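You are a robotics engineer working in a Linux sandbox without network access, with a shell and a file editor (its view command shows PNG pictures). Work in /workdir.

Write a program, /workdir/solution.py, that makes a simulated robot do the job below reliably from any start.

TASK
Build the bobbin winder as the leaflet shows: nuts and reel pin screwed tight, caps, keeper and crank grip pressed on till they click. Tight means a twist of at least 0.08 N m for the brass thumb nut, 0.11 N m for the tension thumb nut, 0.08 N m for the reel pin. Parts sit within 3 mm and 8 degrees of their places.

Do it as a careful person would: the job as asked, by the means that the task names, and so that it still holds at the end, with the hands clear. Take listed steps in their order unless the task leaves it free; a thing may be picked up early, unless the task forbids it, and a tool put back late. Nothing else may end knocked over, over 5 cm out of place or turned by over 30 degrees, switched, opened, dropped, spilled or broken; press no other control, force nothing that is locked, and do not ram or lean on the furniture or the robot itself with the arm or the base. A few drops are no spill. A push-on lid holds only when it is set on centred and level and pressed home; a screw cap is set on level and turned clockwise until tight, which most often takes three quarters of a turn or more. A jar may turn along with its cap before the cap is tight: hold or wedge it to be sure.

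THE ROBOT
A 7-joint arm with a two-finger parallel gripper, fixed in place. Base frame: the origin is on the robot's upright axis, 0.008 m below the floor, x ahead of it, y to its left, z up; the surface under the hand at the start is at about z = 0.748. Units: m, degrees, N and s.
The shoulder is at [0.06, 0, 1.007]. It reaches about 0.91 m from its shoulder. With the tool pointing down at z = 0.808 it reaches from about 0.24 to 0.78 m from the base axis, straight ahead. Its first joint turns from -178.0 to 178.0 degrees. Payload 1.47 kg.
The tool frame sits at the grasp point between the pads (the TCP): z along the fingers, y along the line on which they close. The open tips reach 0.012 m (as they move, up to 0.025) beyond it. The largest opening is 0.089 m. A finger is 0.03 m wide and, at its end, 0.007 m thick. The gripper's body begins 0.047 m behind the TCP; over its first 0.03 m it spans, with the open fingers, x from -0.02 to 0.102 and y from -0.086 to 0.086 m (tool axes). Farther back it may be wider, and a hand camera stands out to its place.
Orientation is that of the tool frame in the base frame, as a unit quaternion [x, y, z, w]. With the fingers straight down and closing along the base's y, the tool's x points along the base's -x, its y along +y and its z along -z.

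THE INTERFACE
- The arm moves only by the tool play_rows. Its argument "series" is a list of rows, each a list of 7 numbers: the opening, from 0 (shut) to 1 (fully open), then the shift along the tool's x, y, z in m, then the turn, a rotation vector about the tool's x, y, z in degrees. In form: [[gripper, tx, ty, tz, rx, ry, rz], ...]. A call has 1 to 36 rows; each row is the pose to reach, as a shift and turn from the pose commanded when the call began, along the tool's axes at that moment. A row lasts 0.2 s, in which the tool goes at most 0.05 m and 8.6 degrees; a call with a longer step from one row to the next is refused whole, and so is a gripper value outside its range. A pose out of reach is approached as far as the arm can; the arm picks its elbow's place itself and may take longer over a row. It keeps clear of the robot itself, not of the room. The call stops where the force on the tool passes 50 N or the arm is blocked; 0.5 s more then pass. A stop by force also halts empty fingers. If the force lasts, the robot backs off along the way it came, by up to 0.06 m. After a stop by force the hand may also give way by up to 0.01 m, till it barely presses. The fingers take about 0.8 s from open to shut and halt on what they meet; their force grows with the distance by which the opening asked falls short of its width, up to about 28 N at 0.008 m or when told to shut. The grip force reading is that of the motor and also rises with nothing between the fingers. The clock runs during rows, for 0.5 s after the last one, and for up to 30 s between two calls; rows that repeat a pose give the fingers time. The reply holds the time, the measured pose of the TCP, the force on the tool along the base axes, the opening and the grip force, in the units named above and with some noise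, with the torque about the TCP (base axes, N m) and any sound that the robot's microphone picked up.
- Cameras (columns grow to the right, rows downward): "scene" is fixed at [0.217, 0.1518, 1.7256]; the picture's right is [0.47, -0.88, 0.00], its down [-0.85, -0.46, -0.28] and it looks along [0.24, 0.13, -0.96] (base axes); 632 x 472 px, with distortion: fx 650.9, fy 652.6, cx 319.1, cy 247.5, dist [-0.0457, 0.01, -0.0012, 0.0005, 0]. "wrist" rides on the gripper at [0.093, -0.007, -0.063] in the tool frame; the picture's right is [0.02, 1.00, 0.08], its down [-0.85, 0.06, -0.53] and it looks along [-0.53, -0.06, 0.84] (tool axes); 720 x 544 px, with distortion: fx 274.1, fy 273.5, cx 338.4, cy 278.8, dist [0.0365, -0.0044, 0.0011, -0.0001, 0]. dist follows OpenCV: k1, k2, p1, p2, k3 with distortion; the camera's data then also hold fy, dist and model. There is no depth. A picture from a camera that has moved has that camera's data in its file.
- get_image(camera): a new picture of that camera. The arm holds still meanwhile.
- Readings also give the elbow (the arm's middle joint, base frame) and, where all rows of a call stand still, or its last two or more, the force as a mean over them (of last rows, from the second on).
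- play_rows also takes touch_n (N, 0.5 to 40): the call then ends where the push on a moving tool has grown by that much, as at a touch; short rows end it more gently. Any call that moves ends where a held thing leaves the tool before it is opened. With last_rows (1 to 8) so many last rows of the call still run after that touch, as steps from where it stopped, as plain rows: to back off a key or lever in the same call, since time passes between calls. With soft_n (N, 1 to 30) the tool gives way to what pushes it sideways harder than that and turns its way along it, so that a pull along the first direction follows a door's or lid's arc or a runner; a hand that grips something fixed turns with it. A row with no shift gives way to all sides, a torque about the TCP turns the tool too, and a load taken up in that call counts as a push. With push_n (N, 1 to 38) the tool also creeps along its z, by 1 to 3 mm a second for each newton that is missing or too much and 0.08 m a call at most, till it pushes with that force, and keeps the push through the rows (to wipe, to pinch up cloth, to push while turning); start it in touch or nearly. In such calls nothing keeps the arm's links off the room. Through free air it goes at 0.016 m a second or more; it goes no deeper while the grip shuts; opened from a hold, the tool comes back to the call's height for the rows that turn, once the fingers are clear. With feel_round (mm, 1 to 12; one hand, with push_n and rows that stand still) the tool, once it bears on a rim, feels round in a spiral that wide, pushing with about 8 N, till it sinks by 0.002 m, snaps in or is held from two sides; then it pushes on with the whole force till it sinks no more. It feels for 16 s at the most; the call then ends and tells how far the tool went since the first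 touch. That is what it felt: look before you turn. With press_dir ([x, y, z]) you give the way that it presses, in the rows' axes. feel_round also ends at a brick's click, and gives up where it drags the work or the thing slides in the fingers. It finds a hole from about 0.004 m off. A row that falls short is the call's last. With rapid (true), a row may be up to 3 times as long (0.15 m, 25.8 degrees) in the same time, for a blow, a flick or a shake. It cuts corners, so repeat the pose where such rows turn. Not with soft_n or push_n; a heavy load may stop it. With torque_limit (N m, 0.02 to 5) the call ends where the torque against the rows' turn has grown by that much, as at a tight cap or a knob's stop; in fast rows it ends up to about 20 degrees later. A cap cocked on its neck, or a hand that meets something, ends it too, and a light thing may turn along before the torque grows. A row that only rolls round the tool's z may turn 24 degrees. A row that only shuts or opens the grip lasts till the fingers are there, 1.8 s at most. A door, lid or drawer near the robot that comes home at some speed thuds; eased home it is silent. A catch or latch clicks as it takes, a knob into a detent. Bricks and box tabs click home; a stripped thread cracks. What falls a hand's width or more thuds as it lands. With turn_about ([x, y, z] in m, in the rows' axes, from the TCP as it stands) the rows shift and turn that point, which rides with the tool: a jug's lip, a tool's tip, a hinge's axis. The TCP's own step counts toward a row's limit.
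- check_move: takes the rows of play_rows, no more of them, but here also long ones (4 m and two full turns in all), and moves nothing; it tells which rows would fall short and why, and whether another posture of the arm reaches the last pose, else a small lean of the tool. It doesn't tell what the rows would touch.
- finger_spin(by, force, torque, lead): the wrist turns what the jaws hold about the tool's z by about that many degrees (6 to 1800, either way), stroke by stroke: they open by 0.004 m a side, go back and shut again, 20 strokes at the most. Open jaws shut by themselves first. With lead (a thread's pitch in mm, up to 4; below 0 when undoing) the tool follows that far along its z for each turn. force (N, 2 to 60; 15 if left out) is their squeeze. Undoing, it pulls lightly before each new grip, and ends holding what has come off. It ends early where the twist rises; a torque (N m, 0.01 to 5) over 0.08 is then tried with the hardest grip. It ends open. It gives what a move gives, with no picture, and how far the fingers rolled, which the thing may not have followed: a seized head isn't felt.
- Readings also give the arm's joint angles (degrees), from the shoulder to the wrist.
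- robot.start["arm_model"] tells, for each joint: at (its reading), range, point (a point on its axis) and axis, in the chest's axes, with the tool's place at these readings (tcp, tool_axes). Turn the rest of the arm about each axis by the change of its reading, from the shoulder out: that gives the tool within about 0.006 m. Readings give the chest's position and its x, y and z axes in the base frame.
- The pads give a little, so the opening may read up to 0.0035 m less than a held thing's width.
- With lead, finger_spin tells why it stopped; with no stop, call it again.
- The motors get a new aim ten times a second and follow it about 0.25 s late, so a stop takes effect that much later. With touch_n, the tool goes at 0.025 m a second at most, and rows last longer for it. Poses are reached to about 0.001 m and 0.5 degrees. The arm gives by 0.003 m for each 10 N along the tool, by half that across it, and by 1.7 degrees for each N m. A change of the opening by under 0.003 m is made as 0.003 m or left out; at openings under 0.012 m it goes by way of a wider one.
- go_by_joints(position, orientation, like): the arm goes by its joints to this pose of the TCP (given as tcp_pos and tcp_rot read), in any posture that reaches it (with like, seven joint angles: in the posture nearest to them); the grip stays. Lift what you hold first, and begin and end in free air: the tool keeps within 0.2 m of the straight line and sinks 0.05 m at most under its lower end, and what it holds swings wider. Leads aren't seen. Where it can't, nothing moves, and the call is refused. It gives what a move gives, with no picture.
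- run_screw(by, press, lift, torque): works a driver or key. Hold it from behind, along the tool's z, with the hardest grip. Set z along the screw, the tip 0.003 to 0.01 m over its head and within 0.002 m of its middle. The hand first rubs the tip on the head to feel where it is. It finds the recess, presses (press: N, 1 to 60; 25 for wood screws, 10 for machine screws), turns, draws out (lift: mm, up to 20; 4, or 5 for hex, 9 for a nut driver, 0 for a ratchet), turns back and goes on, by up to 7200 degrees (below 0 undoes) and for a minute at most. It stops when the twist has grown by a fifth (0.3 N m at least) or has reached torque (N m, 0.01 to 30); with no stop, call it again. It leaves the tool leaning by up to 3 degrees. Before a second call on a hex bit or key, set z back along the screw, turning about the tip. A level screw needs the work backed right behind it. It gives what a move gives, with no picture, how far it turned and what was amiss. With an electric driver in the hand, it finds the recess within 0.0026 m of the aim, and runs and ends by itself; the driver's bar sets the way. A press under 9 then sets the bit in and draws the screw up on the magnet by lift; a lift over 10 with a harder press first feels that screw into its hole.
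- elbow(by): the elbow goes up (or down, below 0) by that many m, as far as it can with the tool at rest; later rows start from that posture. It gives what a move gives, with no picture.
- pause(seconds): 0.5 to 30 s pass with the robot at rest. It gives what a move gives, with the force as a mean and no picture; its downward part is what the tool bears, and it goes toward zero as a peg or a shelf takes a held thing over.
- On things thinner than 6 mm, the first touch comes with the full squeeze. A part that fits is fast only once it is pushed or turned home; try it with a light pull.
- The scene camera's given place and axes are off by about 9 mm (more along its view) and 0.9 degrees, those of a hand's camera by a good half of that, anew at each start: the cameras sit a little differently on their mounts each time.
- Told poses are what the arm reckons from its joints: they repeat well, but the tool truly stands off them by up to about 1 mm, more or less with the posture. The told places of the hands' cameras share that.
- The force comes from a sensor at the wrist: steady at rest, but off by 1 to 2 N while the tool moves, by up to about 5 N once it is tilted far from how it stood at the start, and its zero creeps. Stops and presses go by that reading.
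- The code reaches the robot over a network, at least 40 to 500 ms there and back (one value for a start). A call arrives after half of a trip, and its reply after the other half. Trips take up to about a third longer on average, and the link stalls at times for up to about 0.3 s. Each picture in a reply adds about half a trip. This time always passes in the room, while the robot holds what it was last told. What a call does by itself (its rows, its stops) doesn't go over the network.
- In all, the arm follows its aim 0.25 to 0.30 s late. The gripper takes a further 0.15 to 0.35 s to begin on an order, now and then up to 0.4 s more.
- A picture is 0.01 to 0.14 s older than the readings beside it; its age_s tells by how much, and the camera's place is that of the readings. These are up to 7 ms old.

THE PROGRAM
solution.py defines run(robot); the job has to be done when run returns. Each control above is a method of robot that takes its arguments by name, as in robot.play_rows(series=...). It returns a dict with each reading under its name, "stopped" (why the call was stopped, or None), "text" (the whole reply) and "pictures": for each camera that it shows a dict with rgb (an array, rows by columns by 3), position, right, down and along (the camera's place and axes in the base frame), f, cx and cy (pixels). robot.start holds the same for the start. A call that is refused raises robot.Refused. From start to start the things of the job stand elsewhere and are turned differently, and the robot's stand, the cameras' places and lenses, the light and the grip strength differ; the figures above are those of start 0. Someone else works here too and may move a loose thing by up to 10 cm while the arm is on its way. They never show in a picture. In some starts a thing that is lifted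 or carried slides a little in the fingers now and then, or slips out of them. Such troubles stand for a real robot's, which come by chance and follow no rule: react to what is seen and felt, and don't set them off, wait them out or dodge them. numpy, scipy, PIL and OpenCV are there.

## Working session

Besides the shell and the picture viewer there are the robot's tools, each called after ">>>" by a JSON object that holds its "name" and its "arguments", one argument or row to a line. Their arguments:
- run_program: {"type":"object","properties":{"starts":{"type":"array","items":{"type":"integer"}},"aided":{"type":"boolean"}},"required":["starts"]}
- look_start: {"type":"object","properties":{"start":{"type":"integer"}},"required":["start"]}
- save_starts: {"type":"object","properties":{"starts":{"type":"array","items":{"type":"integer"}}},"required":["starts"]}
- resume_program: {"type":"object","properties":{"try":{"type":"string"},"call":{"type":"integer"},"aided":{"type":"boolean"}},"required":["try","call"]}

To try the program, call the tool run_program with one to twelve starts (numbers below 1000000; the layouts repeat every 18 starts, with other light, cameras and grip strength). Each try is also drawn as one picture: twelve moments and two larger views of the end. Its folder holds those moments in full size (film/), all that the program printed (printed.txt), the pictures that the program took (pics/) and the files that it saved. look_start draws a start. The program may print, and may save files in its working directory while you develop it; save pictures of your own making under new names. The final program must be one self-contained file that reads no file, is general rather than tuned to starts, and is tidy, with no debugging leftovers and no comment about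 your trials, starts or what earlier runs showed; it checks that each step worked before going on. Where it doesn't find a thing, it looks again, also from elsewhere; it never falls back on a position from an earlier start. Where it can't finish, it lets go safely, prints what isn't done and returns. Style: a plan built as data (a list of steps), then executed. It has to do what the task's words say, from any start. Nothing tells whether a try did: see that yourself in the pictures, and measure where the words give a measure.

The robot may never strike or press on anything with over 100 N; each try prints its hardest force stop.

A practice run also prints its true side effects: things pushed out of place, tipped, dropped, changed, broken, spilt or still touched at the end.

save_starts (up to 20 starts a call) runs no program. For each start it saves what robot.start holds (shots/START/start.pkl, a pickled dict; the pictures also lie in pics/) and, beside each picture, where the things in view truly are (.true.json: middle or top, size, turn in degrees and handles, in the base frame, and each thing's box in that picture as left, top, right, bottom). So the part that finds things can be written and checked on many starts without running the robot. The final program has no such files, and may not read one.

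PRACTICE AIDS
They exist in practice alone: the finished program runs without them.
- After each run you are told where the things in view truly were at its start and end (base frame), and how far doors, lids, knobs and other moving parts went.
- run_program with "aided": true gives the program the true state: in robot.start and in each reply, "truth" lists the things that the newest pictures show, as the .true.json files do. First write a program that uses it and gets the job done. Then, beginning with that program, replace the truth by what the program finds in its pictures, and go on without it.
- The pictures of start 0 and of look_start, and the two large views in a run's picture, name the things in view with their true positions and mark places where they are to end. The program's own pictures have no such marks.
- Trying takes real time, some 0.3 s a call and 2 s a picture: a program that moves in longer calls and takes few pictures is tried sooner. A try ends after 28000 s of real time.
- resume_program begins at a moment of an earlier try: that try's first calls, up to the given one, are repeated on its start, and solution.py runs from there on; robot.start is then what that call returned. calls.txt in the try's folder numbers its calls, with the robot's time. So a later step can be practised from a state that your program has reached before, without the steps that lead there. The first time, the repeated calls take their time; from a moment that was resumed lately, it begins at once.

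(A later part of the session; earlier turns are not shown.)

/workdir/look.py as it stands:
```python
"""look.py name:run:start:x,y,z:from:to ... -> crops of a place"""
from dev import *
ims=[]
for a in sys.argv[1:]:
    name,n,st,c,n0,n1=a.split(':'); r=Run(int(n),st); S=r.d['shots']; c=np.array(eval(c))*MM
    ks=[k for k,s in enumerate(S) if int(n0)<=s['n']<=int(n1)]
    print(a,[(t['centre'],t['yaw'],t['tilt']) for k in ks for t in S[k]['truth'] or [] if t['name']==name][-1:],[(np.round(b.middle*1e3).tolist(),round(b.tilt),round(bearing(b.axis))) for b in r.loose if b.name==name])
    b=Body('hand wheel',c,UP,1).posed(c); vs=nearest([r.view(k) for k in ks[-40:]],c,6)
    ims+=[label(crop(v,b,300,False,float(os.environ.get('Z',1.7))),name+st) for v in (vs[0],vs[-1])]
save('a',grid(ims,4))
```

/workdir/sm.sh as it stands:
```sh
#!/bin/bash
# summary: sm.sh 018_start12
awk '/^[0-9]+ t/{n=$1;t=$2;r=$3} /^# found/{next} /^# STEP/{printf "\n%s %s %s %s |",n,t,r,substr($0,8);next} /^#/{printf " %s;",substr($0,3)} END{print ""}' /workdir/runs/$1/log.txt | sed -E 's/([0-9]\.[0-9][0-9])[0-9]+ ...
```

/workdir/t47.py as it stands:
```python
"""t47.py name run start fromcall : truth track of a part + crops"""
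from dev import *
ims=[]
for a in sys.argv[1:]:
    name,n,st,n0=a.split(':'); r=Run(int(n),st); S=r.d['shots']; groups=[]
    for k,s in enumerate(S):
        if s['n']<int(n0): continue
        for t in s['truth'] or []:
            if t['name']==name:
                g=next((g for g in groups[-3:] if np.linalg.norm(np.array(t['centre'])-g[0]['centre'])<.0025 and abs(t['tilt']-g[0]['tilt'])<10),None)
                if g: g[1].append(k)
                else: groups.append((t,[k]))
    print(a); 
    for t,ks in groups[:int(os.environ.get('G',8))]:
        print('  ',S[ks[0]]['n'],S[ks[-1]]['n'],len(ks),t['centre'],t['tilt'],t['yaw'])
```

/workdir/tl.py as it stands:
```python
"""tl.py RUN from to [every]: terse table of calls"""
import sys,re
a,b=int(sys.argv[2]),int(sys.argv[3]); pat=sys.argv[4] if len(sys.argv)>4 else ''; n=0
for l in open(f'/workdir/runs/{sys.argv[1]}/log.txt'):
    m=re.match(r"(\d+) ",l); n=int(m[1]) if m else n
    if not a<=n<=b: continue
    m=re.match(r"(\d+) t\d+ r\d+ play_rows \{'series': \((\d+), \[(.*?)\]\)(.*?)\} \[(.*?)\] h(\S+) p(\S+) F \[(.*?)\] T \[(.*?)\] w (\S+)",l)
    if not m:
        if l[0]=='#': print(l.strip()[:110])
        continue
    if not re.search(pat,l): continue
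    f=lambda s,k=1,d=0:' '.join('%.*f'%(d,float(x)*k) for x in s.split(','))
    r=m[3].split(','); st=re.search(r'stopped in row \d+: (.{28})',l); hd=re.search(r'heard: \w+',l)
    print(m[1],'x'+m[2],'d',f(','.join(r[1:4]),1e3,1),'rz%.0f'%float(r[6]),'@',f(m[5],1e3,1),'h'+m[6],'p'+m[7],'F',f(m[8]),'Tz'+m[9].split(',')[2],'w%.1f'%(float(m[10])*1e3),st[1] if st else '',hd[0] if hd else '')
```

>>> {"name": "run_program", "arguments": {
  "starts": [1803,1847,1854,1845,1891,911,975,1810,1861,1879],
  "aided": true
}}

```text
start 1803: the program ran to its end; ended at 2003 s after 907 calls; force stops 0; side effects: none; picture: runs/026_start1803/film.png
truly, at the start (base frame, m): winder base middle [0.552, 0.218, 0.762], turned -42.0 degrees; spacer collar middle [0.45, 0.123, 0.74], turned 72.0 degrees; spacer collar middle [0.626, 0.313, 0.74], turned -136.0 degrees; spacer collar middle [0.328, 0.282, 0.746], turned 148.0 degrees; hand wheel middle [0.406, 0.433, 0.755], turned -83.0 degrees; idler wheel middle [0.286, 0.255, 0.749], turned -73.0 degrees; spindle pulley middle [0.391, 0.19, 0.753], turned -11.0 degrees; bobbin middle [0.452, 0.19, 0.742], turned 3.0 degrees; tension disc middle [0.62, 0.05, 0.751], turned -37.0 degrees; tension disc middle [0.67, 0.001, 0.751], turned 125.0 degrees; tension spring middle [0.713, -0.047, 0.743], turned -49.0 degrees; felt washer middle [0.752, 0.087, 0.752], turned -56.0 degrees; thread reel middle [0.684, 0.241, 0.76], turned 146.0 degrees; brass thumb nut middle [0.574, 0.329, 0.742], turned 72.0 degrees; crank grip middle [0.498, 0.101, 0.744], turned 11.0 degrees; idler cap middle [0.444, 0.345, 0.748], turned 3.0 degrees
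truly, at the end (base frame, m): winder base middle [0.552, 0.217, 0.762], turned -42.0 degrees; spacer collar middle [0.559, 0.212, 0.755], turned 109.0 degrees; hand wheel middle [0.498, 0.265, 0.772], turned -39.0 degrees; idler wheel middle [0.537, 0.231, 0.766], turned -134.0 degrees; spindle pulley middle [0.559, 0.212, 0.775], turned -26.0 degrees; bobbin middle [0.559, 0.212, 0.777], turned 39.0 degrees; tension disc middle [0.576, 0.171, 0.76], turned -1.0 degrees; tension disc middle [0.576, 0.171, 0.763], turned 144.0 degrees; tension spring middle [0.576, 0.172, 0.771], turned -20.0 degrees; thread reel middle [0.628, 0.171, 0.797], turned 144.0 degrees; brass thumb nut middle [0.498, 0.265, 0.786], turned 30.0 degrees; crank grip middle [0.517, 0.251, 0.782], turned -15.0 degrees; idler cap middle [0.537, 0.231, 0.78], turned -100.0 degrees; bobbin keeper middle [0.559, 0.212, 0.79], turned -175.0 degrees; tension thumb nut middle [0.576, 0.171, 0.783], turned -90.0 degrees; reel cap middle [0.628, 0.171, 0.828], turned 137.0 degrees
idler wheel: the idler wheel is no longer where it was
brass thumb nut: the held thing left the tool
crank grip: the held thing left the tool
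bobbin keeper: the held thing left the tool
tension spring: the held thing left the tool
tension thumb nut: the held thing left the tool
reel pin: the held thing left the tool
The bobbin winder is built.

start 1847: the program ran to its end; ended at 2158 s after 1023 calls; force stops 0; side effects: none; picture: runs/026_start1847/film.png
truly, at the start (base frame, m): winder base middle [0.481, 0.235, 0.77], turned -41.0 degrees; spacer collar middle [0.461, 0.375, 0.748], turned 97.0 degrees; spacer collar middle [0.216, 0.391, 0.751], turned -109.0 degrees; spacer collar middle [0.199, 0.266, 0.748], turned 168.0 degrees; hand wheel middle [0.289, 0.225, 0.76], turned 143.0 degrees; idler wheel middle [0.329, 0.143, 0.751], turned -63.0 degrees; spindle pulley middle [0.348, 0.332, 0.766], turned -58.0 degrees; bobbin middle [0.413, 0.09, 0.749], turned 127.0 degrees; tension disc middle [0.538, 0.05, 0.758], turned 146.0 degrees; tension disc middle [0.589, 0.002, 0.758], turned -38.0 degrees; tension spring middle [0.44, 0.126, 0.75], turned -163.0 degrees; felt washer middle [0.669, 0.089, 0.759], turned 155.0 degrees; thread reel middle [0.535, 0.308, 0.768], turned -88.0 degrees; brass thumb nut middle [0.373, 0.186, 0.749], turned -27.0 degrees; crank grip middle [0.284, 0.32, 0.756], turned -54.0 degrees; idler cap middle [0.595, 0.146, 0.756], turned -34.0 degrees
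truly, at the end (base frame, m): winder base middle [0.48, 0.234, 0.77], turned -42.0 degrees; spacer collar middle [0.487, 0.229, 0.762], turned 62.0 degrees; hand wheel middle [0.427, 0.282, 0.779], turned -38.0 degrees; idler wheel middle [0.466, 0.247, 0.773], turned -145.0 degrees; spindle pulley middle [0.487, 0.229, 0.782], turned 78.0 degrees; bobbin middle [0.486, 0.229, 0.784], turned 177.0 degrees; tension disc middle [0.505, 0.188, 0.768], turned 131.0 degrees; tension disc middle [0.504, 0.188, 0.771], turned -28.0 degrees; tension spring middle [0.505, 0.187, 0.778], turned 21.0 degrees; felt washer middle [0.556, 0.177, 0.778], turned -168.0 degrees; thread reel middle [0.557, 0.188, 0.804], turned -175.0 degrees; brass thumb nut middle [0.427, 0.282, 0.793], turned -175.0 degrees; crank grip middle [0.445, 0.268, 0.79], turned -10.0 degrees; idler cap middle [0.465, 0.248, 0.787], turned -35.0 degrees; bobbin keeper middle [0.487, 0.229, 0.797], turned 170.0 degrees; tension thumb nut middle [0.504, 0.188, 0.79], turned -53.0 degrees
spindle pulley: the held thing left the tool
idler wheel: the held thing left the tool
bobbin keeper: the held thing left the tool
tension spring: the held thing left the tool
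reel pin: the held thing left the tool
thread reel: the held thing left the tool
The bobbin winder is built.

start 1854: the program ran to its end; ended at 1899 s after 906 calls; force stops 0; side effects: none; picture: runs/026_start1854/film.png
truly, at the start (base frame, m): winder base middle [0.467, 0.29, 0.774], turned -34.0 degrees; spacer collar middle [0.394, 0.24, 0.752], turned -127.0 degrees; spacer collar middle [0.491, 0.424, 0.752], turned 7.0 degrees; spacer collar middle [0.485, 0.377, 0.752], turned 163.0 degrees; hand wheel middle [0.348, 0.512, 0.767], turned -33.0 degrees; idler wheel middle [0.379, 0.446, 0.761], turned -25.0 degrees; spindle pulley middle [0.325, 0.232, 0.764], turned 177.0 degrees; bobbin middle [0.322, 0.308, 0.754], turned -35.0 degrees; tension disc middle [0.524, 0.107, 0.763], turned 135.0 degrees; tension disc middle [0.572, 0.056, 0.763], turned -34.0 degrees; tension spring middle [0.46, 0.144, 0.754], turned 15.0 degrees; felt washer middle [0.661, 0.137, 0.763], turned -36.0 degrees; thread reel middle [0.564, 0.326, 0.772], turned -66.0 degrees; brass thumb nut middle [0.444, 0.605, 0.753], turned -54.0 degrees; crank grip middle [0.614, 0.28, 0.755], turned 136.0 degrees; idler cap middle [0.261, 0.319, 0.76], turned 96.0 degrees
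truly, at the end (base frame, m): winder base middle [0.467, 0.29, 0.774], turned -34.0 degrees; spacer collar middle [0.474, 0.285, 0.766], turned 77.0 degrees; hand wheel middle [0.407, 0.331, 0.784], turned -37.0 degrees; idler wheel middle [0.451, 0.301, 0.778], turned -20.0 degrees; spindle pulley middle [0.474, 0.285, 0.787], turned 173.0 degrees; bobbin middle [0.474, 0.285, 0.789], turned -100.0 degrees; tension disc middle [0.498, 0.247, 0.772], turned 154.0 degrees; tension disc middle [0.498, 0.247, 0.775], turned -10.0 degrees; tension spring middle [0.498, 0.245, 0.783], turned -147.0 degrees; thread reel middle [0.549, 0.254, 0.809], turned 29.0 degrees; brass thumb nut middle [0.407, 0.331, 0.797], turned 30.0 degrees; crank grip middle [0.426, 0.316, 0.794], turned -18.0 degrees; idler cap middle [0.451, 0.301, 0.792], turned -2.0 degrees; bobbin keeper middle [0.474, 0.285, 0.802], turned 101.0 degrees; tension thumb nut middle [0.498, 0.247, 0.795], turned -65.0 degrees; reel cap middle [0.55, 0.254, 0.84], turned 44.0 degrees
idler cap: the held thing left the tool
crank grip: the crank grip is no longer where it was
tension spring: the held thing left the tool
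tension thumb nut: the held thing left the tool
thread reel: the held thing left the tool
reel cap: the held thing left the tool
The bobbin winder is built.

start 1845: the program ran to its end; ended at 2206 s after 977 calls; force stops 0; side effects: none; picture: runs/026_start1845/film.png
truly, at the start (base frame, m): winder base middle [0.45, 0.29, 0.769], turned -49.0 degrees; spacer collar middle [0.42, 0.092, 0.748], turned 120.0 degrees; spacer collar middle [0.302, 0.239, 0.748], turned -93.0 degrees; spacer collar middle [0.509, 0.355, 0.748], turned 154.0 degrees; hand wheel middle [0.322, 0.473, 0.762], turned -100.0 degrees; idler wheel middle [0.261, 0.396, 0.757], turned 99.0 degrees; spindle pulley middle [0.224, 0.469, 0.76], turned 63.0 degrees; bobbin middle [0.748, 0.196, 0.75], turned 68.0 degrees; tension disc middle [0.523, 0.067, 0.758], turned 130.0 degrees; tension disc middle [0.572, 0.027, 0.758], turned -22.0 degrees; tension spring middle [0.319, 0.203, 0.75], turned 143.0 degrees; felt washer middle [0.641, 0.112, 0.759], turned 152.0 degrees; thread reel middle [0.607, 0.152, 0.772], turned 120.0 degrees; brass thumb nut middle [0.13, 0.316, 0.755], turned -175.0 degrees; crank grip middle [0.22, 0.379, 0.757], turned -71.0 degrees; idler cap middle [0.226, 0.416, 0.756], turned 175.0 degrees
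truly, at the end (base frame, m): winder base middle [0.45, 0.289, 0.769], turned -49.0 degrees; hand wheel middle [0.407, 0.339, 0.777], turned -48.0 degrees; idler wheel middle [0.438, 0.303, 0.772], turned 38.0 degrees; spindle pulley middle [0.455, 0.283, 0.78], turned -123.0 degrees; bobbin middle [0.455, 0.283, 0.782], turned 81.0 degrees; tension disc middle [0.467, 0.244, 0.767], turned 149.0 degrees; tension disc middle [0.467, 0.244, 0.769], turned -8.0 degrees; tension spring middle [0.468, 0.243, 0.776], turned 134.0 degrees; thread reel middle [0.515, 0.238, 0.801], turned 133.0 degrees; brass thumb nut middle [0.406, 0.339, 0.79], turned -154.0 degrees; crank grip middle [0.421, 0.322, 0.787], turned 109.0 degrees; idler cap middle [0.438, 0.303, 0.784], turned -132.0 degrees; bobbin keeper middle [0.455, 0.283, 0.794], turned -171.0 degrees; tension thumb nut middle [0.467, 0.244, 0.787], turned 111.0 degrees; reel cap middle [0.514, 0.238, 0.829], turned 103.0 degrees; winder leaflet middle [0.575, 0.432, 0.887], turned -42.0 degrees
spacer collar: the held thing left the tool
spindle pulley: the held thing left the tool
idler wheel: the idler wheel is no longer where it was
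crank grip: the held thing left the tool
tension disc: the held thing left the tool
reel pin: the held thing left the tool
reel cap: the held thing left the tool
The bobbin winder is built.

start 1891: the program ran to its end; ended at 1992 s after 960 calls; force stops 0; side effects: none; picture: runs/026_start1891/film.png
truly, at the start (base frame, m): winder base middle [0.498, 0.259, 0.765], turned -140.0 degrees; spacer collar middle [0.252, 0.285, 0.743], turned -22.0 degrees; spacer collar middle [0.362, 0.294, 0.743], turned 131.0 degrees; spacer collar middle [0.484, 0.121, 0.743], turned 52.0 degrees; hand wheel middle [0.434, 0.396, 0.758], turned -81.0 degrees; idler wheel middle [0.275, 0.414, 0.752], turned 160.0 degrees; spindle pulley middle [0.351, 0.247, 0.755], turned -135.0 degrees; bobbin middle [0.595, 0.231, 0.745], turned -96.0 degrees; tension disc middle [0.582, 0.117, 0.754], turned 140.0 degrees; tension disc middle [0.632, 0.068, 0.754], turned 147.0 degrees; tension spring middle [0.626, 0.34, 0.745], turned -24.0 degrees; felt washer middle [0.715, 0.153, 0.754], turned -27.0 degrees; thread reel middle [0.653, 0.294, 0.763], turned 38.0 degrees; brass thumb nut middle [0.541, 0.427, 0.745], turned -110.0 degrees; crank grip middle [0.416, 0.441, 0.752], turned 48.0 degrees; idler cap middle [0.493, 0.596, 0.745], turned 120.0 degrees
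truly, at the end (base frame, m): winder base middle [0.496, 0.258, 0.765], turned -140.0 degrees; hand wheel middle [0.551, 0.303, 0.775], turned -140.0 degrees; idler wheel middle [0.512, 0.27, 0.769], turned -118.0 degrees; bobbin middle [0.49, 0.253, 0.779], turned -24.0 degrees; tension disc middle [0.447, 0.241, 0.763], turned 160.0 degrees; tension disc middle [0.447, 0.241, 0.766], turned 176.0 degrees; thread reel middle [0.439, 0.189, 0.8], turned 97.0 degrees; brass thumb nut middle [0.552, 0.304, 0.788], turned 20.0 degrees; crank grip middle [0.533, 0.288, 0.785], turned -49.0 degrees; idler cap middle [0.511, 0.27, 0.782], turned 2.0 degrees; bobbin keeper middle [0.49, 0.252, 0.792], turned 48.0 degrees; tension thumb nut middle [0.447, 0.241, 0.785], turned 55.0 degrees; reel cap middle [0.439, 0.189, 0.83], turned -115.0 degrees; winder parts board middle [0.651, 0.138, 0.748], turned -44.0 degrees; winder parts board middle [0.366, 0.416, 0.742], turned -52.0 degrees; winder leaflet middle [0.669, 0.446, 0.873], turned -44.0 degrees
spacer collar: the held thing left the tool
spacer collar: the held thing left the tool
idler wheel: the held thing left the tool
bobbin: the held thing left the tool
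tension spring: the fingers met something on their way to the tension spring
tension spring: the held thing left the tool
reel pin: the held thing left the tool
The bobbin winder is built.

start 911: the program ran to its end; ended at 2478 s after 1140 calls; force stops 0; side effects: none; picture: runs/026_start911/film.png
truly, at the start (base frame, m): winder base middle [0.481, 0.236, 0.77], turned -41.0 degrees; spacer collar middle [0.461, 0.375, 0.748], turned 97.0 degrees; spacer collar middle [0.216, 0.391, 0.751], turned -109.0 degrees; spacer collar middle [0.199, 0.266, 0.748], turned 168.0 degrees; hand wheel middle [0.289, 0.225, 0.76], turned 143.0 degrees; idler wheel middle [0.329, 0.143, 0.751], turned -63.0 degrees; spindle pulley middle [0.348, 0.332, 0.766], turned -58.0 degrees; bobbin middle [0.413, 0.09, 0.749], turned 127.0 degrees; tension disc middle [0.538, 0.05, 0.758], turned 146.0 degrees; tension disc middle [0.589, 0.002, 0.758], turned -38.0 degrees; tension spring middle [0.44, 0.126, 0.75], turned -163.0 degrees; felt washer middle [0.669, 0.089, 0.759], turned 155.0 degrees; thread reel middle [0.534, 0.308, 0.768], turned -88.0 degrees; brass thumb nut middle [0.373, 0.186, 0.749], turned -27.0 degrees; crank grip middle [0.284, 0.32, 0.756], turned -54.0 degrees; idler cap middle [0.595, 0.146, 0.756], turned -34.0 degrees
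truly, at the end (base frame, m): winder base middle [0.48, 0.235, 0.77], turned -41.0 degrees; hand wheel middle [0.426, 0.282, 0.779], turned -43.0 degrees; idler wheel middle [0.465, 0.248, 0.773], turned -44.0 degrees; bobbin middle [0.487, 0.23, 0.784], turned 176.0 degrees; tension disc middle [0.505, 0.189, 0.768], turned 154.0 degrees; tension disc middle [0.505, 0.189, 0.771], turned -25.0 degrees; thread reel middle [0.557, 0.19, 0.804], turned -119.0 degrees; crank grip middle [0.443, 0.266, 0.79], turned -2.0 degrees; idler cap middle [0.465, 0.248, 0.787], turned -89.0 degrees; bobbin keeper middle [0.487, 0.229, 0.797], turned -129.0 degrees; tension thumb nut middle [0.505, 0.189, 0.79], turned -61.0 degrees; reel cap middle [0.557, 0.19, 0.835], turned 80.0 degrees; winder parts board middle [0.606, 0.073, 0.752], turned -43.0 degrees; winder leaflet middle [0.623, 0.396, 0.878], turned -45.0 degrees; rear housing middle [0.758, 0.01, 0.756], turned -46.0 degrees; phone screen middle [0.675, -0.071, 0.758], turned -46.0 degrees
solution.py:592: RuntimeWarning: invalid value encountered in divide
  ridge = cv2.morphologyEx(warm, cv2.MORPH_TOPHAT, np.ones((5, 5))) / (cv2.blur(warm, (7, 7)) + 10)
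spacer collar: the spacer collar is no longer where it was
spacer collar: the fingers met something on their way to the spacer collar
spacer collar: the fingers met something on their way to the spacer collar
spacer collar: the spacer collar is no longer where it was
hand wheel: the held thing left the tool
idler cap: the held thing left the tool
bobbin keeper: the held thing left the tool
reel pin: the held thing left the tool
thread reel: the held thing left the tool
reel cap: the held thing left the tool
The bobbin winder is built.

start 975: the program ran to its end; ended at 1903 s after 902 calls; force stops 0; side effects: none; picture: runs/026_start975/film.png
truly, at the start (base frame, m): winder base middle [0.552, 0.218, 0.762], turned -42.0 degrees; spacer collar middle [0.45, 0.123, 0.74], turned 72.0 degrees; spacer collar middle [0.626, 0.313, 0.74], turned -136.0 degrees; spacer collar middle [0.328, 0.282, 0.746], turned 148.0 degrees; hand wheel middle [0.406, 0.433, 0.755], turned -83.0 degrees; idler wheel middle [0.286, 0.255, 0.749], turned -73.0 degrees; spindle pulley middle [0.391, 0.19, 0.753], turned -11.0 degrees; bobbin middle [0.452, 0.19, 0.742], turned 3.0 degrees; tension disc middle [0.62, 0.05, 0.751], turned -37.0 degrees; tension disc middle [0.67, 0.001, 0.751], turned 125.0 degrees; tension spring middle [0.713, -0.047, 0.743], turned -49.0 degrees; felt washer middle [0.752, 0.087, 0.752], turned -56.0 degrees; thread reel middle [0.684, 0.241, 0.76], turned 146.0 degrees; brass thumb nut middle [0.574, 0.329, 0.742], turned 72.0 degrees; crank grip middle [0.498, 0.101, 0.744], turned 11.0 degrees; idler cap middle [0.444, 0.345, 0.748], turned 3.0 degrees
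truly, at the end (base frame, m): winder base middle [0.552, 0.217, 0.762], turned -42.0 degrees; hand wheel middle [0.498, 0.265, 0.772], turned -41.0 degrees; idler wheel middle [0.537, 0.23, 0.766], turned 76.0 degrees; spindle pulley middle [0.558, 0.212, 0.775], turned 64.0 degrees; bobbin middle [0.559, 0.212, 0.777], turned 40.0 degrees; tension disc middle [0.576, 0.171, 0.76], turned -28.0 degrees; tension disc middle [0.576, 0.171, 0.763], turned 147.0 degrees; tension spring middle [0.576, 0.171, 0.771], turned -7.0 degrees; thread reel middle [0.628, 0.171, 0.797], turned 144.0 degrees; brass thumb nut middle [0.498, 0.265, 0.786], turned -156.0 degrees; crank grip middle [0.516, 0.25, 0.782], turned -135.0 degrees; idler cap middle [0.537, 0.23, 0.78], turned 15.0 degrees; bobbin keeper middle [0.558, 0.212, 0.79], turned -50.0 degrees; tension thumb nut middle [0.576, 0.171, 0.783], turned -176.0 degrees; reel cap middle [0.628, 0.171, 0.828], turned 151.0 degrees; winder parts board middle [0.689, 0.071, 0.745], turned -44.0 degrees
spindle pulley: the held thing left the tool
idler wheel: the held thing left the tool
idler wheel: the fingers met something on their way to the idler wheel
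idler wheel: the fingers met something on their way to the idler wheel
tension disc: the held thing left the tool
tension spring: the held thing left the tool
reel pin: the held thing left the tool
felt washer: the held thing left the tool
The bobbin winder is built.

start 1810: the program ran to its end; ended at 2087 s after 971 calls; force stops 0; side effects: none; picture: runs/026_start1810/film.png
truly, at the start (base frame, m): winder base middle [0.419, -0.142, 0.773], turned -97.0 degrees; spacer collar middle [0.505, -0.051, 0.753], turned 71.0 degrees; spacer collar middle [0.257, 0.126, 0.753], turned -9.0 degrees; spacer collar middle [0.239, -0.229, 0.753], turned 136.0 degrees; hand wheel middle [0.459, 0.118, 0.767], turned -14.0 degrees; idler wheel middle [0.252, -0.086, 0.756], turned 145.0 degrees; spindle pulley middle [0.258, 0.161, 0.764], turned -158.0 degrees; bobbin middle [0.302, -0.294, 0.76], turned -73.0 degrees; tension disc middle [0.356, -0.308, 0.763], turned 88.0 degrees; tension disc middle [0.358, -0.371, 0.763], turned -87.0 degrees; tension spring middle [0.335, -0.216, 0.755], turned 124.0 degrees; felt washer middle [0.467, -0.368, 0.763], turned -77.0 degrees; thread reel middle [0.33, -0.172, 0.771], turned -70.0 degrees; brass thumb nut middle [0.362, -0.09, 0.754], turned 121.0 degrees; crank grip middle [0.463, -0.005, 0.756], turned -14.0 degrees; idler cap middle [0.251, -0.002, 0.755], turned -179.0 degrees
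truly, at the end (base frame, m): winder base middle [0.419, -0.142, 0.773], turned -97.0 degrees; hand wheel middle [0.427, -0.077, 0.782], turned -94.0 degrees; idler wheel middle [0.421, -0.124, 0.776], turned -152.0 degrees; spindle pulley middle [0.418, -0.15, 0.785], turned 153.0 degrees; bobbin middle [0.418, -0.151, 0.787], turned -10.0 degrees; tension disc middle [0.396, -0.185, 0.771], turned 98.0 degrees; tension disc middle [0.397, -0.185, 0.774], turned -57.0 degrees; tension spring middle [0.396, -0.186, 0.781], turned 140.0 degrees; thread reel middle [0.423, -0.224, 0.805], turned 49.0 degrees; brass thumb nut middle [0.427, -0.077, 0.794], turned 163.0 degrees; crank grip middle [0.426, -0.098, 0.792], turned 105.0 degrees; idler cap middle [0.421, -0.124, 0.789], turned 143.0 degrees; bobbin keeper middle [0.418, -0.15, 0.798], turned 149.0 degrees; tension thumb nut middle [0.396, -0.185, 0.792], turned 28.0 degrees; reel cap middle [0.423, -0.225, 0.834], turned 58.0 degrees; winder parts board middle [0.415, -0.338, 0.757], turned -88.0 degrees
spacer collar: the fingers met something on their way to the spacer collar
brass thumb nut: the held thing left the tool
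idler cap: the held thing left the tool
reel pin: the held thing left the tool
felt washer: the held thing left the tool
thread reel: the held thing left the tool
The bobbin winder is built.

start 1861: the program ran to its end; ended at 2177 s after 992 calls; force stops 1, the hardest at 50 N; side effects: none; picture: runs/026_start1861/film.png
truly, at the start (base frame, m): winder base middle [0.48, 0.21, 0.773], turned -81.0 degrees; spacer collar middle [0.396, 0.109, 0.751], turned 54.0 degrees; spacer collar middle [0.373, 0.323, 0.751], turned -52.0 degrees; spacer collar middle [0.391, 0.257, 0.751], turned 44.0 degrees; hand wheel middle [0.463, 0.436, 0.767], turned 45.0 degrees; idler wheel middle [0.347, 0.385, 0.76], turned 80.0 degrees; spindle pulley middle [0.273, 0.147, 0.764], turned -79.0 degrees; bobbin middle [0.357, 0.185, 0.753], turned 43.0 degrees; tension disc middle [0.38, 0.033, 0.762], turned 102.0 degrees; tension disc middle [0.381, -0.038, 0.762], turned -71.0 degrees; tension spring middle [0.333, 0.098, 0.753], turned 176.0 degrees; felt washer middle [0.501, -0.035, 0.763], turned 117.0 degrees; thread reel middle [0.672, -0.025, 0.771], turned -70.0 degrees; brass thumb nut middle [0.44, 0.38, 0.759], turned 161.0 degrees; crank grip middle [0.304, 0.233, 0.754], turned 94.0 degrees; idler cap middle [0.307, 0.153, 0.753], turned 100.0 degrees
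truly, at the end (base frame, m): winder base middle [0.48, 0.21, 0.773], turned -81.0 degrees; hand wheel middle [0.468, 0.282, 0.783], turned -81.0 degrees; idler wheel middle [0.477, 0.23, 0.777], turned -160.0 degrees; spindle pulley middle [0.481, 0.202, 0.786], turned -9.0 degrees; bobbin middle [0.482, 0.202, 0.788], turned 136.0 degrees; tension disc middle [0.469, 0.158, 0.771], turned 88.0 degrees; tension disc middle [0.47, 0.158, 0.774], turned -52.0 degrees; tension spring middle [0.469, 0.158, 0.782], turned 172.0 degrees; felt washer middle [0.511, 0.124, 0.782], turned -144.0 degrees; thread reel middle [0.511, 0.125, 0.809], turned -30.0 degrees; brass thumb nut middle [0.468, 0.282, 0.797], turned -145.0 degrees; crank grip middle [0.472, 0.258, 0.794], turned 83.0 degrees; idler cap middle [0.477, 0.23, 0.791], turned 90.0 degrees; bobbin keeper middle [0.481, 0.202, 0.801], turned 91.0 degrees; tension thumb nut middle [0.469, 0.158, 0.794], turned -117.0 degrees; reel pin middle [0.511, 0.125, 0.803], turned -31.0 degrees
spacer collar: the spacer collar is no longer where it was
spacer collar: the arm stopped short (stopped in row 21: the held thing left the tool; the commanded pose is now the measured one)
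idler wheel: the held thing left the tool
crank grip: the arm stopped short (stopped in row 15: the force on the tool passed its limit at 50 N (the readings are from after the stop); the commanded pose is now the measured one)
bobbin: the held thing left the tool
tension disc: the held thing left the tool
reel pin: the held thing left the tool
The bobbin winder is built.

start 1879: the program ran to its end; ended at 1903 s after 921 calls; force stops 0; side effects: none; picture: runs/026_start1879/film.png
truly, at the start (base frame, m): winder base middle [0.48, 0.21, 0.773], turned -81.0 degrees; spacer collar middle [0.396, 0.109, 0.751], turned 54.0 degrees; spacer collar middle [0.373, 0.323, 0.751], turned -52.0 degrees; spacer collar middle [0.391, 0.257, 0.751], turned 44.0 degrees; hand wheel middle [0.463, 0.436, 0.767], turned 45.0 degrees; idler wheel middle [0.347, 0.385, 0.76], turned 80.0 degrees; spindle pulley middle [0.273, 0.147, 0.764], turned -79.0 degrees; bobbin middle [0.357, 0.185, 0.753], turned 43.0 degrees; tension disc middle [0.38, 0.033, 0.762], turned 102.0 degrees; tension disc middle [0.381, -0.038, 0.762], turned -71.0 degrees; tension spring middle [0.333, 0.098, 0.753], turned 176.0 degrees; felt washer middle [0.501, -0.035, 0.763], turned 117.0 degrees; thread reel middle [0.672, -0.025, 0.771], turned -70.0 degrees; brass thumb nut middle [0.44, 0.38, 0.759], turned 161.0 degrees; crank grip middle [0.304, 0.233, 0.754], turned 94.0 degrees; idler cap middle [0.307, 0.153, 0.753], turned 100.0 degrees
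truly, at the end (base frame, m): winder base middle [0.48, 0.21, 0.773], turned -81.0 degrees; spacer collar middle [0.482, 0.201, 0.766], turned -71.0 degrees; hand wheel middle [0.468, 0.282, 0.783], turned -82.0 degrees; idler wheel middle [0.477, 0.229, 0.777], turned 20.0 degrees; spindle pulley middle [0.482, 0.201, 0.786], turned -11.0 degrees; bobbin middle [0.482, 0.202, 0.788], turned 1.0 degrees; tension disc middle [0.47, 0.158, 0.771], turned 120.0 degrees; tension disc middle [0.47, 0.158, 0.774], turned -36.0 degrees; tension spring middle [0.471, 0.158, 0.782], turned 172.0 degrees; felt washer middle [0.511, 0.125, 0.782], turned 127.0 degrees; thread reel middle [0.512, 0.125, 0.809], turned -24.0 degrees; brass thumb nut middle [0.469, 0.282, 0.797], turned 113.0 degrees; crank grip middle [0.472, 0.258, 0.794], turned 99.0 degrees; idler cap middle [0.477, 0.23, 0.791], turned 67.0 degrees; bobbin keeper middle [0.482, 0.201, 0.801], turned 99.0 degrees; tension thumb nut middle [0.47, 0.158, 0.794], turned -129.0 degrees
hand wheel: the held thing left the tool
brass thumb nut: the held thing left the tool
idler cap: the held thing left the tool
crank grip: the held thing left the tool
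tension disc: the held thing left the tool
reel pin: the held thing left the tool
solution.py:897: RuntimeWarning: invalid value encountered in divide
  return np.maximum(roundness, 0) * cv2.filter2D(likeness(hsv, finish), -1, face / face.sum())
The bobbin winder is built.
```

```bash
cd /workdir; ./sm.sh 026_start1847 | tail -4 | cut -c1-600; n=$(./sm.sh 026_start1847 | grep "felt washer |" | cut -d' ' -f1); python3 tl.py 026_start1847 $((n+3)) $((n+22)) | cut -c1-130; python3 t47.py "felt washer:26:1847:$n"; python3 look.py "felt washer:26:1847:556,185,780:$((n+8)):$((n+22))" "felt washer:26:1847:556,185,780:$((n+22)):2000"
```

```text
788 t1629 r2178 reel pin | take [-9. 0. 35.53] [80. 0.]; seen .49 [.24 .23]; DROPPED reel pin; TROUBLE the held thing left the tool; take [-59.21 0. 28.76] [-224. 10.]; seen .57 [-.6 1.01]; take [0. 0. 35.53] [-90. 0.]; seen .63 [-.22 -.11]; inhand [0 0]; left 5.79; pull 25 5.1 5.40; tight .19 7; total 1768.19; onpost .93 1.5;
914 t1966 r2714 felt washer | take [0. 0. 23.83] [-190. 0.]; seen .61 [-.51 .72]; inhand [0 0]; left .54; onpost 1.24 .5;
929 t1993 r2752 thread reel | take [0. 0. 45.08] [-210. 0.]; seen .82 [-.68 1.16]; DROPPED thread reel; TROUBLE the held thing left the tool; take [-32. 0. 28.64] [-236. 20.]; seen .53 [.43 1.16]; take [0. 0. 45.08] [-150. 0.]; seen .80 [-.74 -.25]; inhand [0 0]; left .15; onpost 1.25 .0;
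993 t2118 r2881 reel cap | take [-9. -0. 27.65] [-250. 0.]; seen .62 [-.33 .78]; inhand [0 0]; left 1.40; pressed [.16 .07 .13] [-4.1 -1.8 22.8]; onpost 1.16 1.5;
917 x11 d 100.1 110.8 80.1 rz16 @ 668.1 88.8 800.6 h-190 p0 F -1 -0 1 Tz 0.02 w38.1  
# take felt washer 0 [] hold [ 0.    0.   23.83] [-190.    0.]
# seen 0.61 [-0.51  0.72]
919 x4 d -0.1 -1.2 10.3 rz-0 @ 667.7 90.3 790.6 h-190 p-0 F -1 -0 1 Tz 0.02 w38.1  
920 x6 d 0.5 0.2 10.3 rz-0 @ 668.6 90.4 780.2 h-190 p-0 F -0 -0 1 Tz 0.01 w38.1  
921 x2 d 0.0 0.0 0.0 rz0 @ 668.6 90.4 780.3 h-190 p-0 F -0 -0 1 Tz 0.01 w27.5  
922 x3 d 0.1 -0.2 -25.0 rz0 @ 669.2 89.9 806.1 h-190 p-0 F -0 -0 1 Tz 0.01 w27.5  
923 x11 d -127.2 -78.7 -69.0 rz32 @ 556.6 188.3 874.6 h-221 p-0 F -0 -0 1 Tz 0.01 w27.5  
# inhand [0 0]
925 x4 d -0.6 0.6 7.9 rz-0 @ 555.8 189.5 866.8 h-221 p-0 F -1 -0 1 Tz 0.02 w27.5  
926 x34 d 0.5 0.8 67.9 rz0 @ 555.7 188.4 800.0 h-221 p-0 F -2 2 5 Tz 0.01 w27.5  
# left 0.5474723559779605
927 x1 d 0.0 0.0 -1.5 rz0 @ 555.7 188.4 800.0 h-221 p-0 F -2 2 2 Tz 0.01 w27.5  
928 x2 d 0.0 0.0 0.0 rz0 @ 555.3 187.9 800.6 h-221 p-0 F -1 -0 1 Tz 0.02 w36.0  
929 x7 d 0.2 0.1 -74.6 rz0 @ 555.8 188.1 875.5 h-221 p-0 F -0 -0 1 Tz 0.01 w36.0  
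# onpost 1.24 0.5
# STEP thread reel
931 x2 d 0.0 0.0 0.0 rz0 @ 555.5 187.6 874.9 h-221 p-0 F -0 -0 1 Tz 0.02 w42.9  
932 x9 d -95.7 -75.6 42.9 rz-11 @ 533.6 308.2 832.5 h-210 p-0 F -0 -0 2 Tz 0.02 w42.9  
# take thread reel 0 [] hold [ 0.    0.   45.08] [-210.    0.]
# seen 0.82 [-0.68  1.16]
934 x12 d -0.8 0.0 34.3 rz-0 @ 533.4 307.9 797.5 h-210 p-0 F -0 -0 1 Tz 0.02 w42.9  
935 x5 d -0.6 -0.4 9.3 rz-0 @ 533.2 308.5 788.3 h-210 p0 F -0 -0 1 Tz 0.02 w42.9  
936 x2 d 0.0 0.0 0.0 rz0 @ 533.2 308.5 788.4 h-210 p0 F -1 -0 2 Tz 0.02 w32.0  
felt washer:26:1847:914
   915 918 2 [0.669, 0.089, 0.759] 0 155.0
   924 924 1 [0.557, 0.188, 0.853] 0 123.0
   930 988 15 [0.556, 0.188, 0.778] 0 123.0
   994 1023 5 [0.556, 0.177, 0.778] 2 -168.0
felt washer:26:1847:556,185,780:922:936 [([0.556, 0.188, 0.778], 123.0, 0)] []
felt washer:26:1847:556,185,780:936:2000 [([0.556, 0.177, 0.778], -168.0, 2)] []
```

View /workdir/v/a.png

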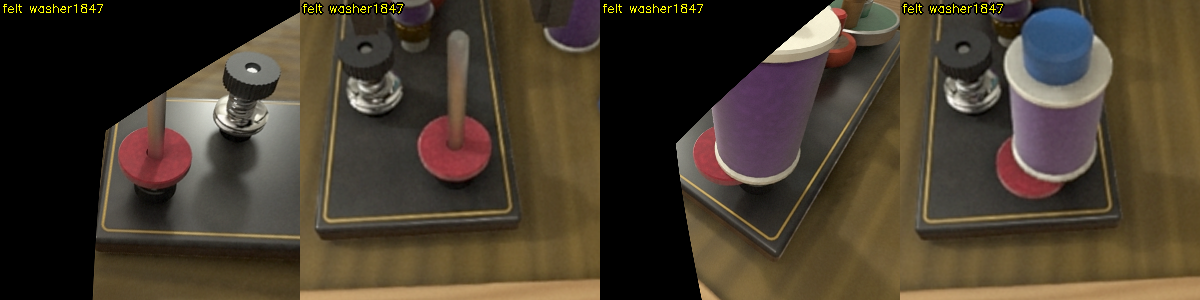

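```bash
cd /workdir && python3 tl.py 026_start1847 975 997 | cut -c1-220
```

```text
975 x7 d 20.9 81.4 -0.1 rz0 @ 424.3 40.9 859.5 h-150 p0 F -1 -0 1 Tz 0.02 w88.8  
977 x7 d 82.8 -22.5 -0.7 rz-0 @ 485.0 102.6 860.0 h-150 p0 F -1 -1 1 Tz 0.03 w88.8  
979 x1 d -0.0 0.0 -8.2 rz0 @ 484.9 101.5 868.1 h-150 p0 F -1 -0 1 Tz 0.02 w88.8  
980 x2 d 0.0 0.0 0.0 rz0 @ 484.9 101.5 868.0 h-150 p0 F -1 -0 1 Tz 0.02 w42.9  
981 x6 d -21.6 -24.6 36.3 rz0 @ 454.1 111.8 831.4 h-150 p0 F -1 -1 1 Tz 0.02 w42.9  
# take thread reel 0 [] hold [ 0.    0.   45.08] [-150.    0.]
# seen 0.80 [-0.74 -0.25]
983 x12 d -0.5 -0.4 33.2 rz-0 @ 453.8 112.1 798.5 h-150 p-0 F -1 -0 1 Tz 0.03 w42.9  
984 x6 d -0.5 0.1 10.3 rz0 @ 453.0 111.9 788.3 h-150 p0 F -1 -1 1 Tz 0.02 w42.9  
985 x2 d 0.0 0.0 0.0 rz0 @ 452.9 112.1 788.4 h-150 p0 F -1 -0 1 Tz 0.03 w32.8  
986 x3 d -0.1 0.0 -25.0 rz0 @ 453.0 111.9 812.8 h-150 p0 F -1 -0 1 Tz 0.02 w32.8  
987 x14 d 126.9 -14.6 -83.8 rz72 @ 555.3 188.5 897.1 h-222 p0 F -1 -0 1 Tz 0.02 w32.8  
# inhand [0 0]
989 x5 d -0.0 0.0 9.0 rz-0 @ 555.7 188.2 888.0 h-222 p0 F -1 -1 0 Tz 0.03 w32.8  
990 x32 d -0.2 -0.1 63.6 rz-0 @ 555.5 189.1 825.1 h-222 p-0 F -1 0 1 Tz 0.02 w32.8 the force on the tool change 
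# left 0.1519495567909646
991 x1 d 0.0 0.0 -1.5 rz0 @ 555.4 189.0 825.4 h-222 p0 F -2 1 -0 Tz 0.02 w32.8  
992 x2 d 0.0 0.0 0.0 rz0 @ 555.4 189.1 826.8 h-222 p0 F -1 -1 1 Tz 0.02 w39.7  
993 x5 d -0.1 0.2 -48.0 rz0 @ 555.4 188.5 874.5 h-222 p0 F -1 -0 1 Tz 0.02 w39.7  
# onpost 1.25 0.0
# STEP reel cap
995 x2 d 0.0 0.0 0.0 rz0 @ 555.5 188.4 874.5 h-222 p0 F -1 -0 1 Tz 0.02 w30.4  
997 x9 d -31.9 -83.6 77.6 rz29 @ 587.6 271.9 797.8 h-250 p0 F -1 -1 2 Tz 0.03 w30.7  
# take reel cap 0 [] hold [-9.   -0.   27.65] [-250.    0.]
```

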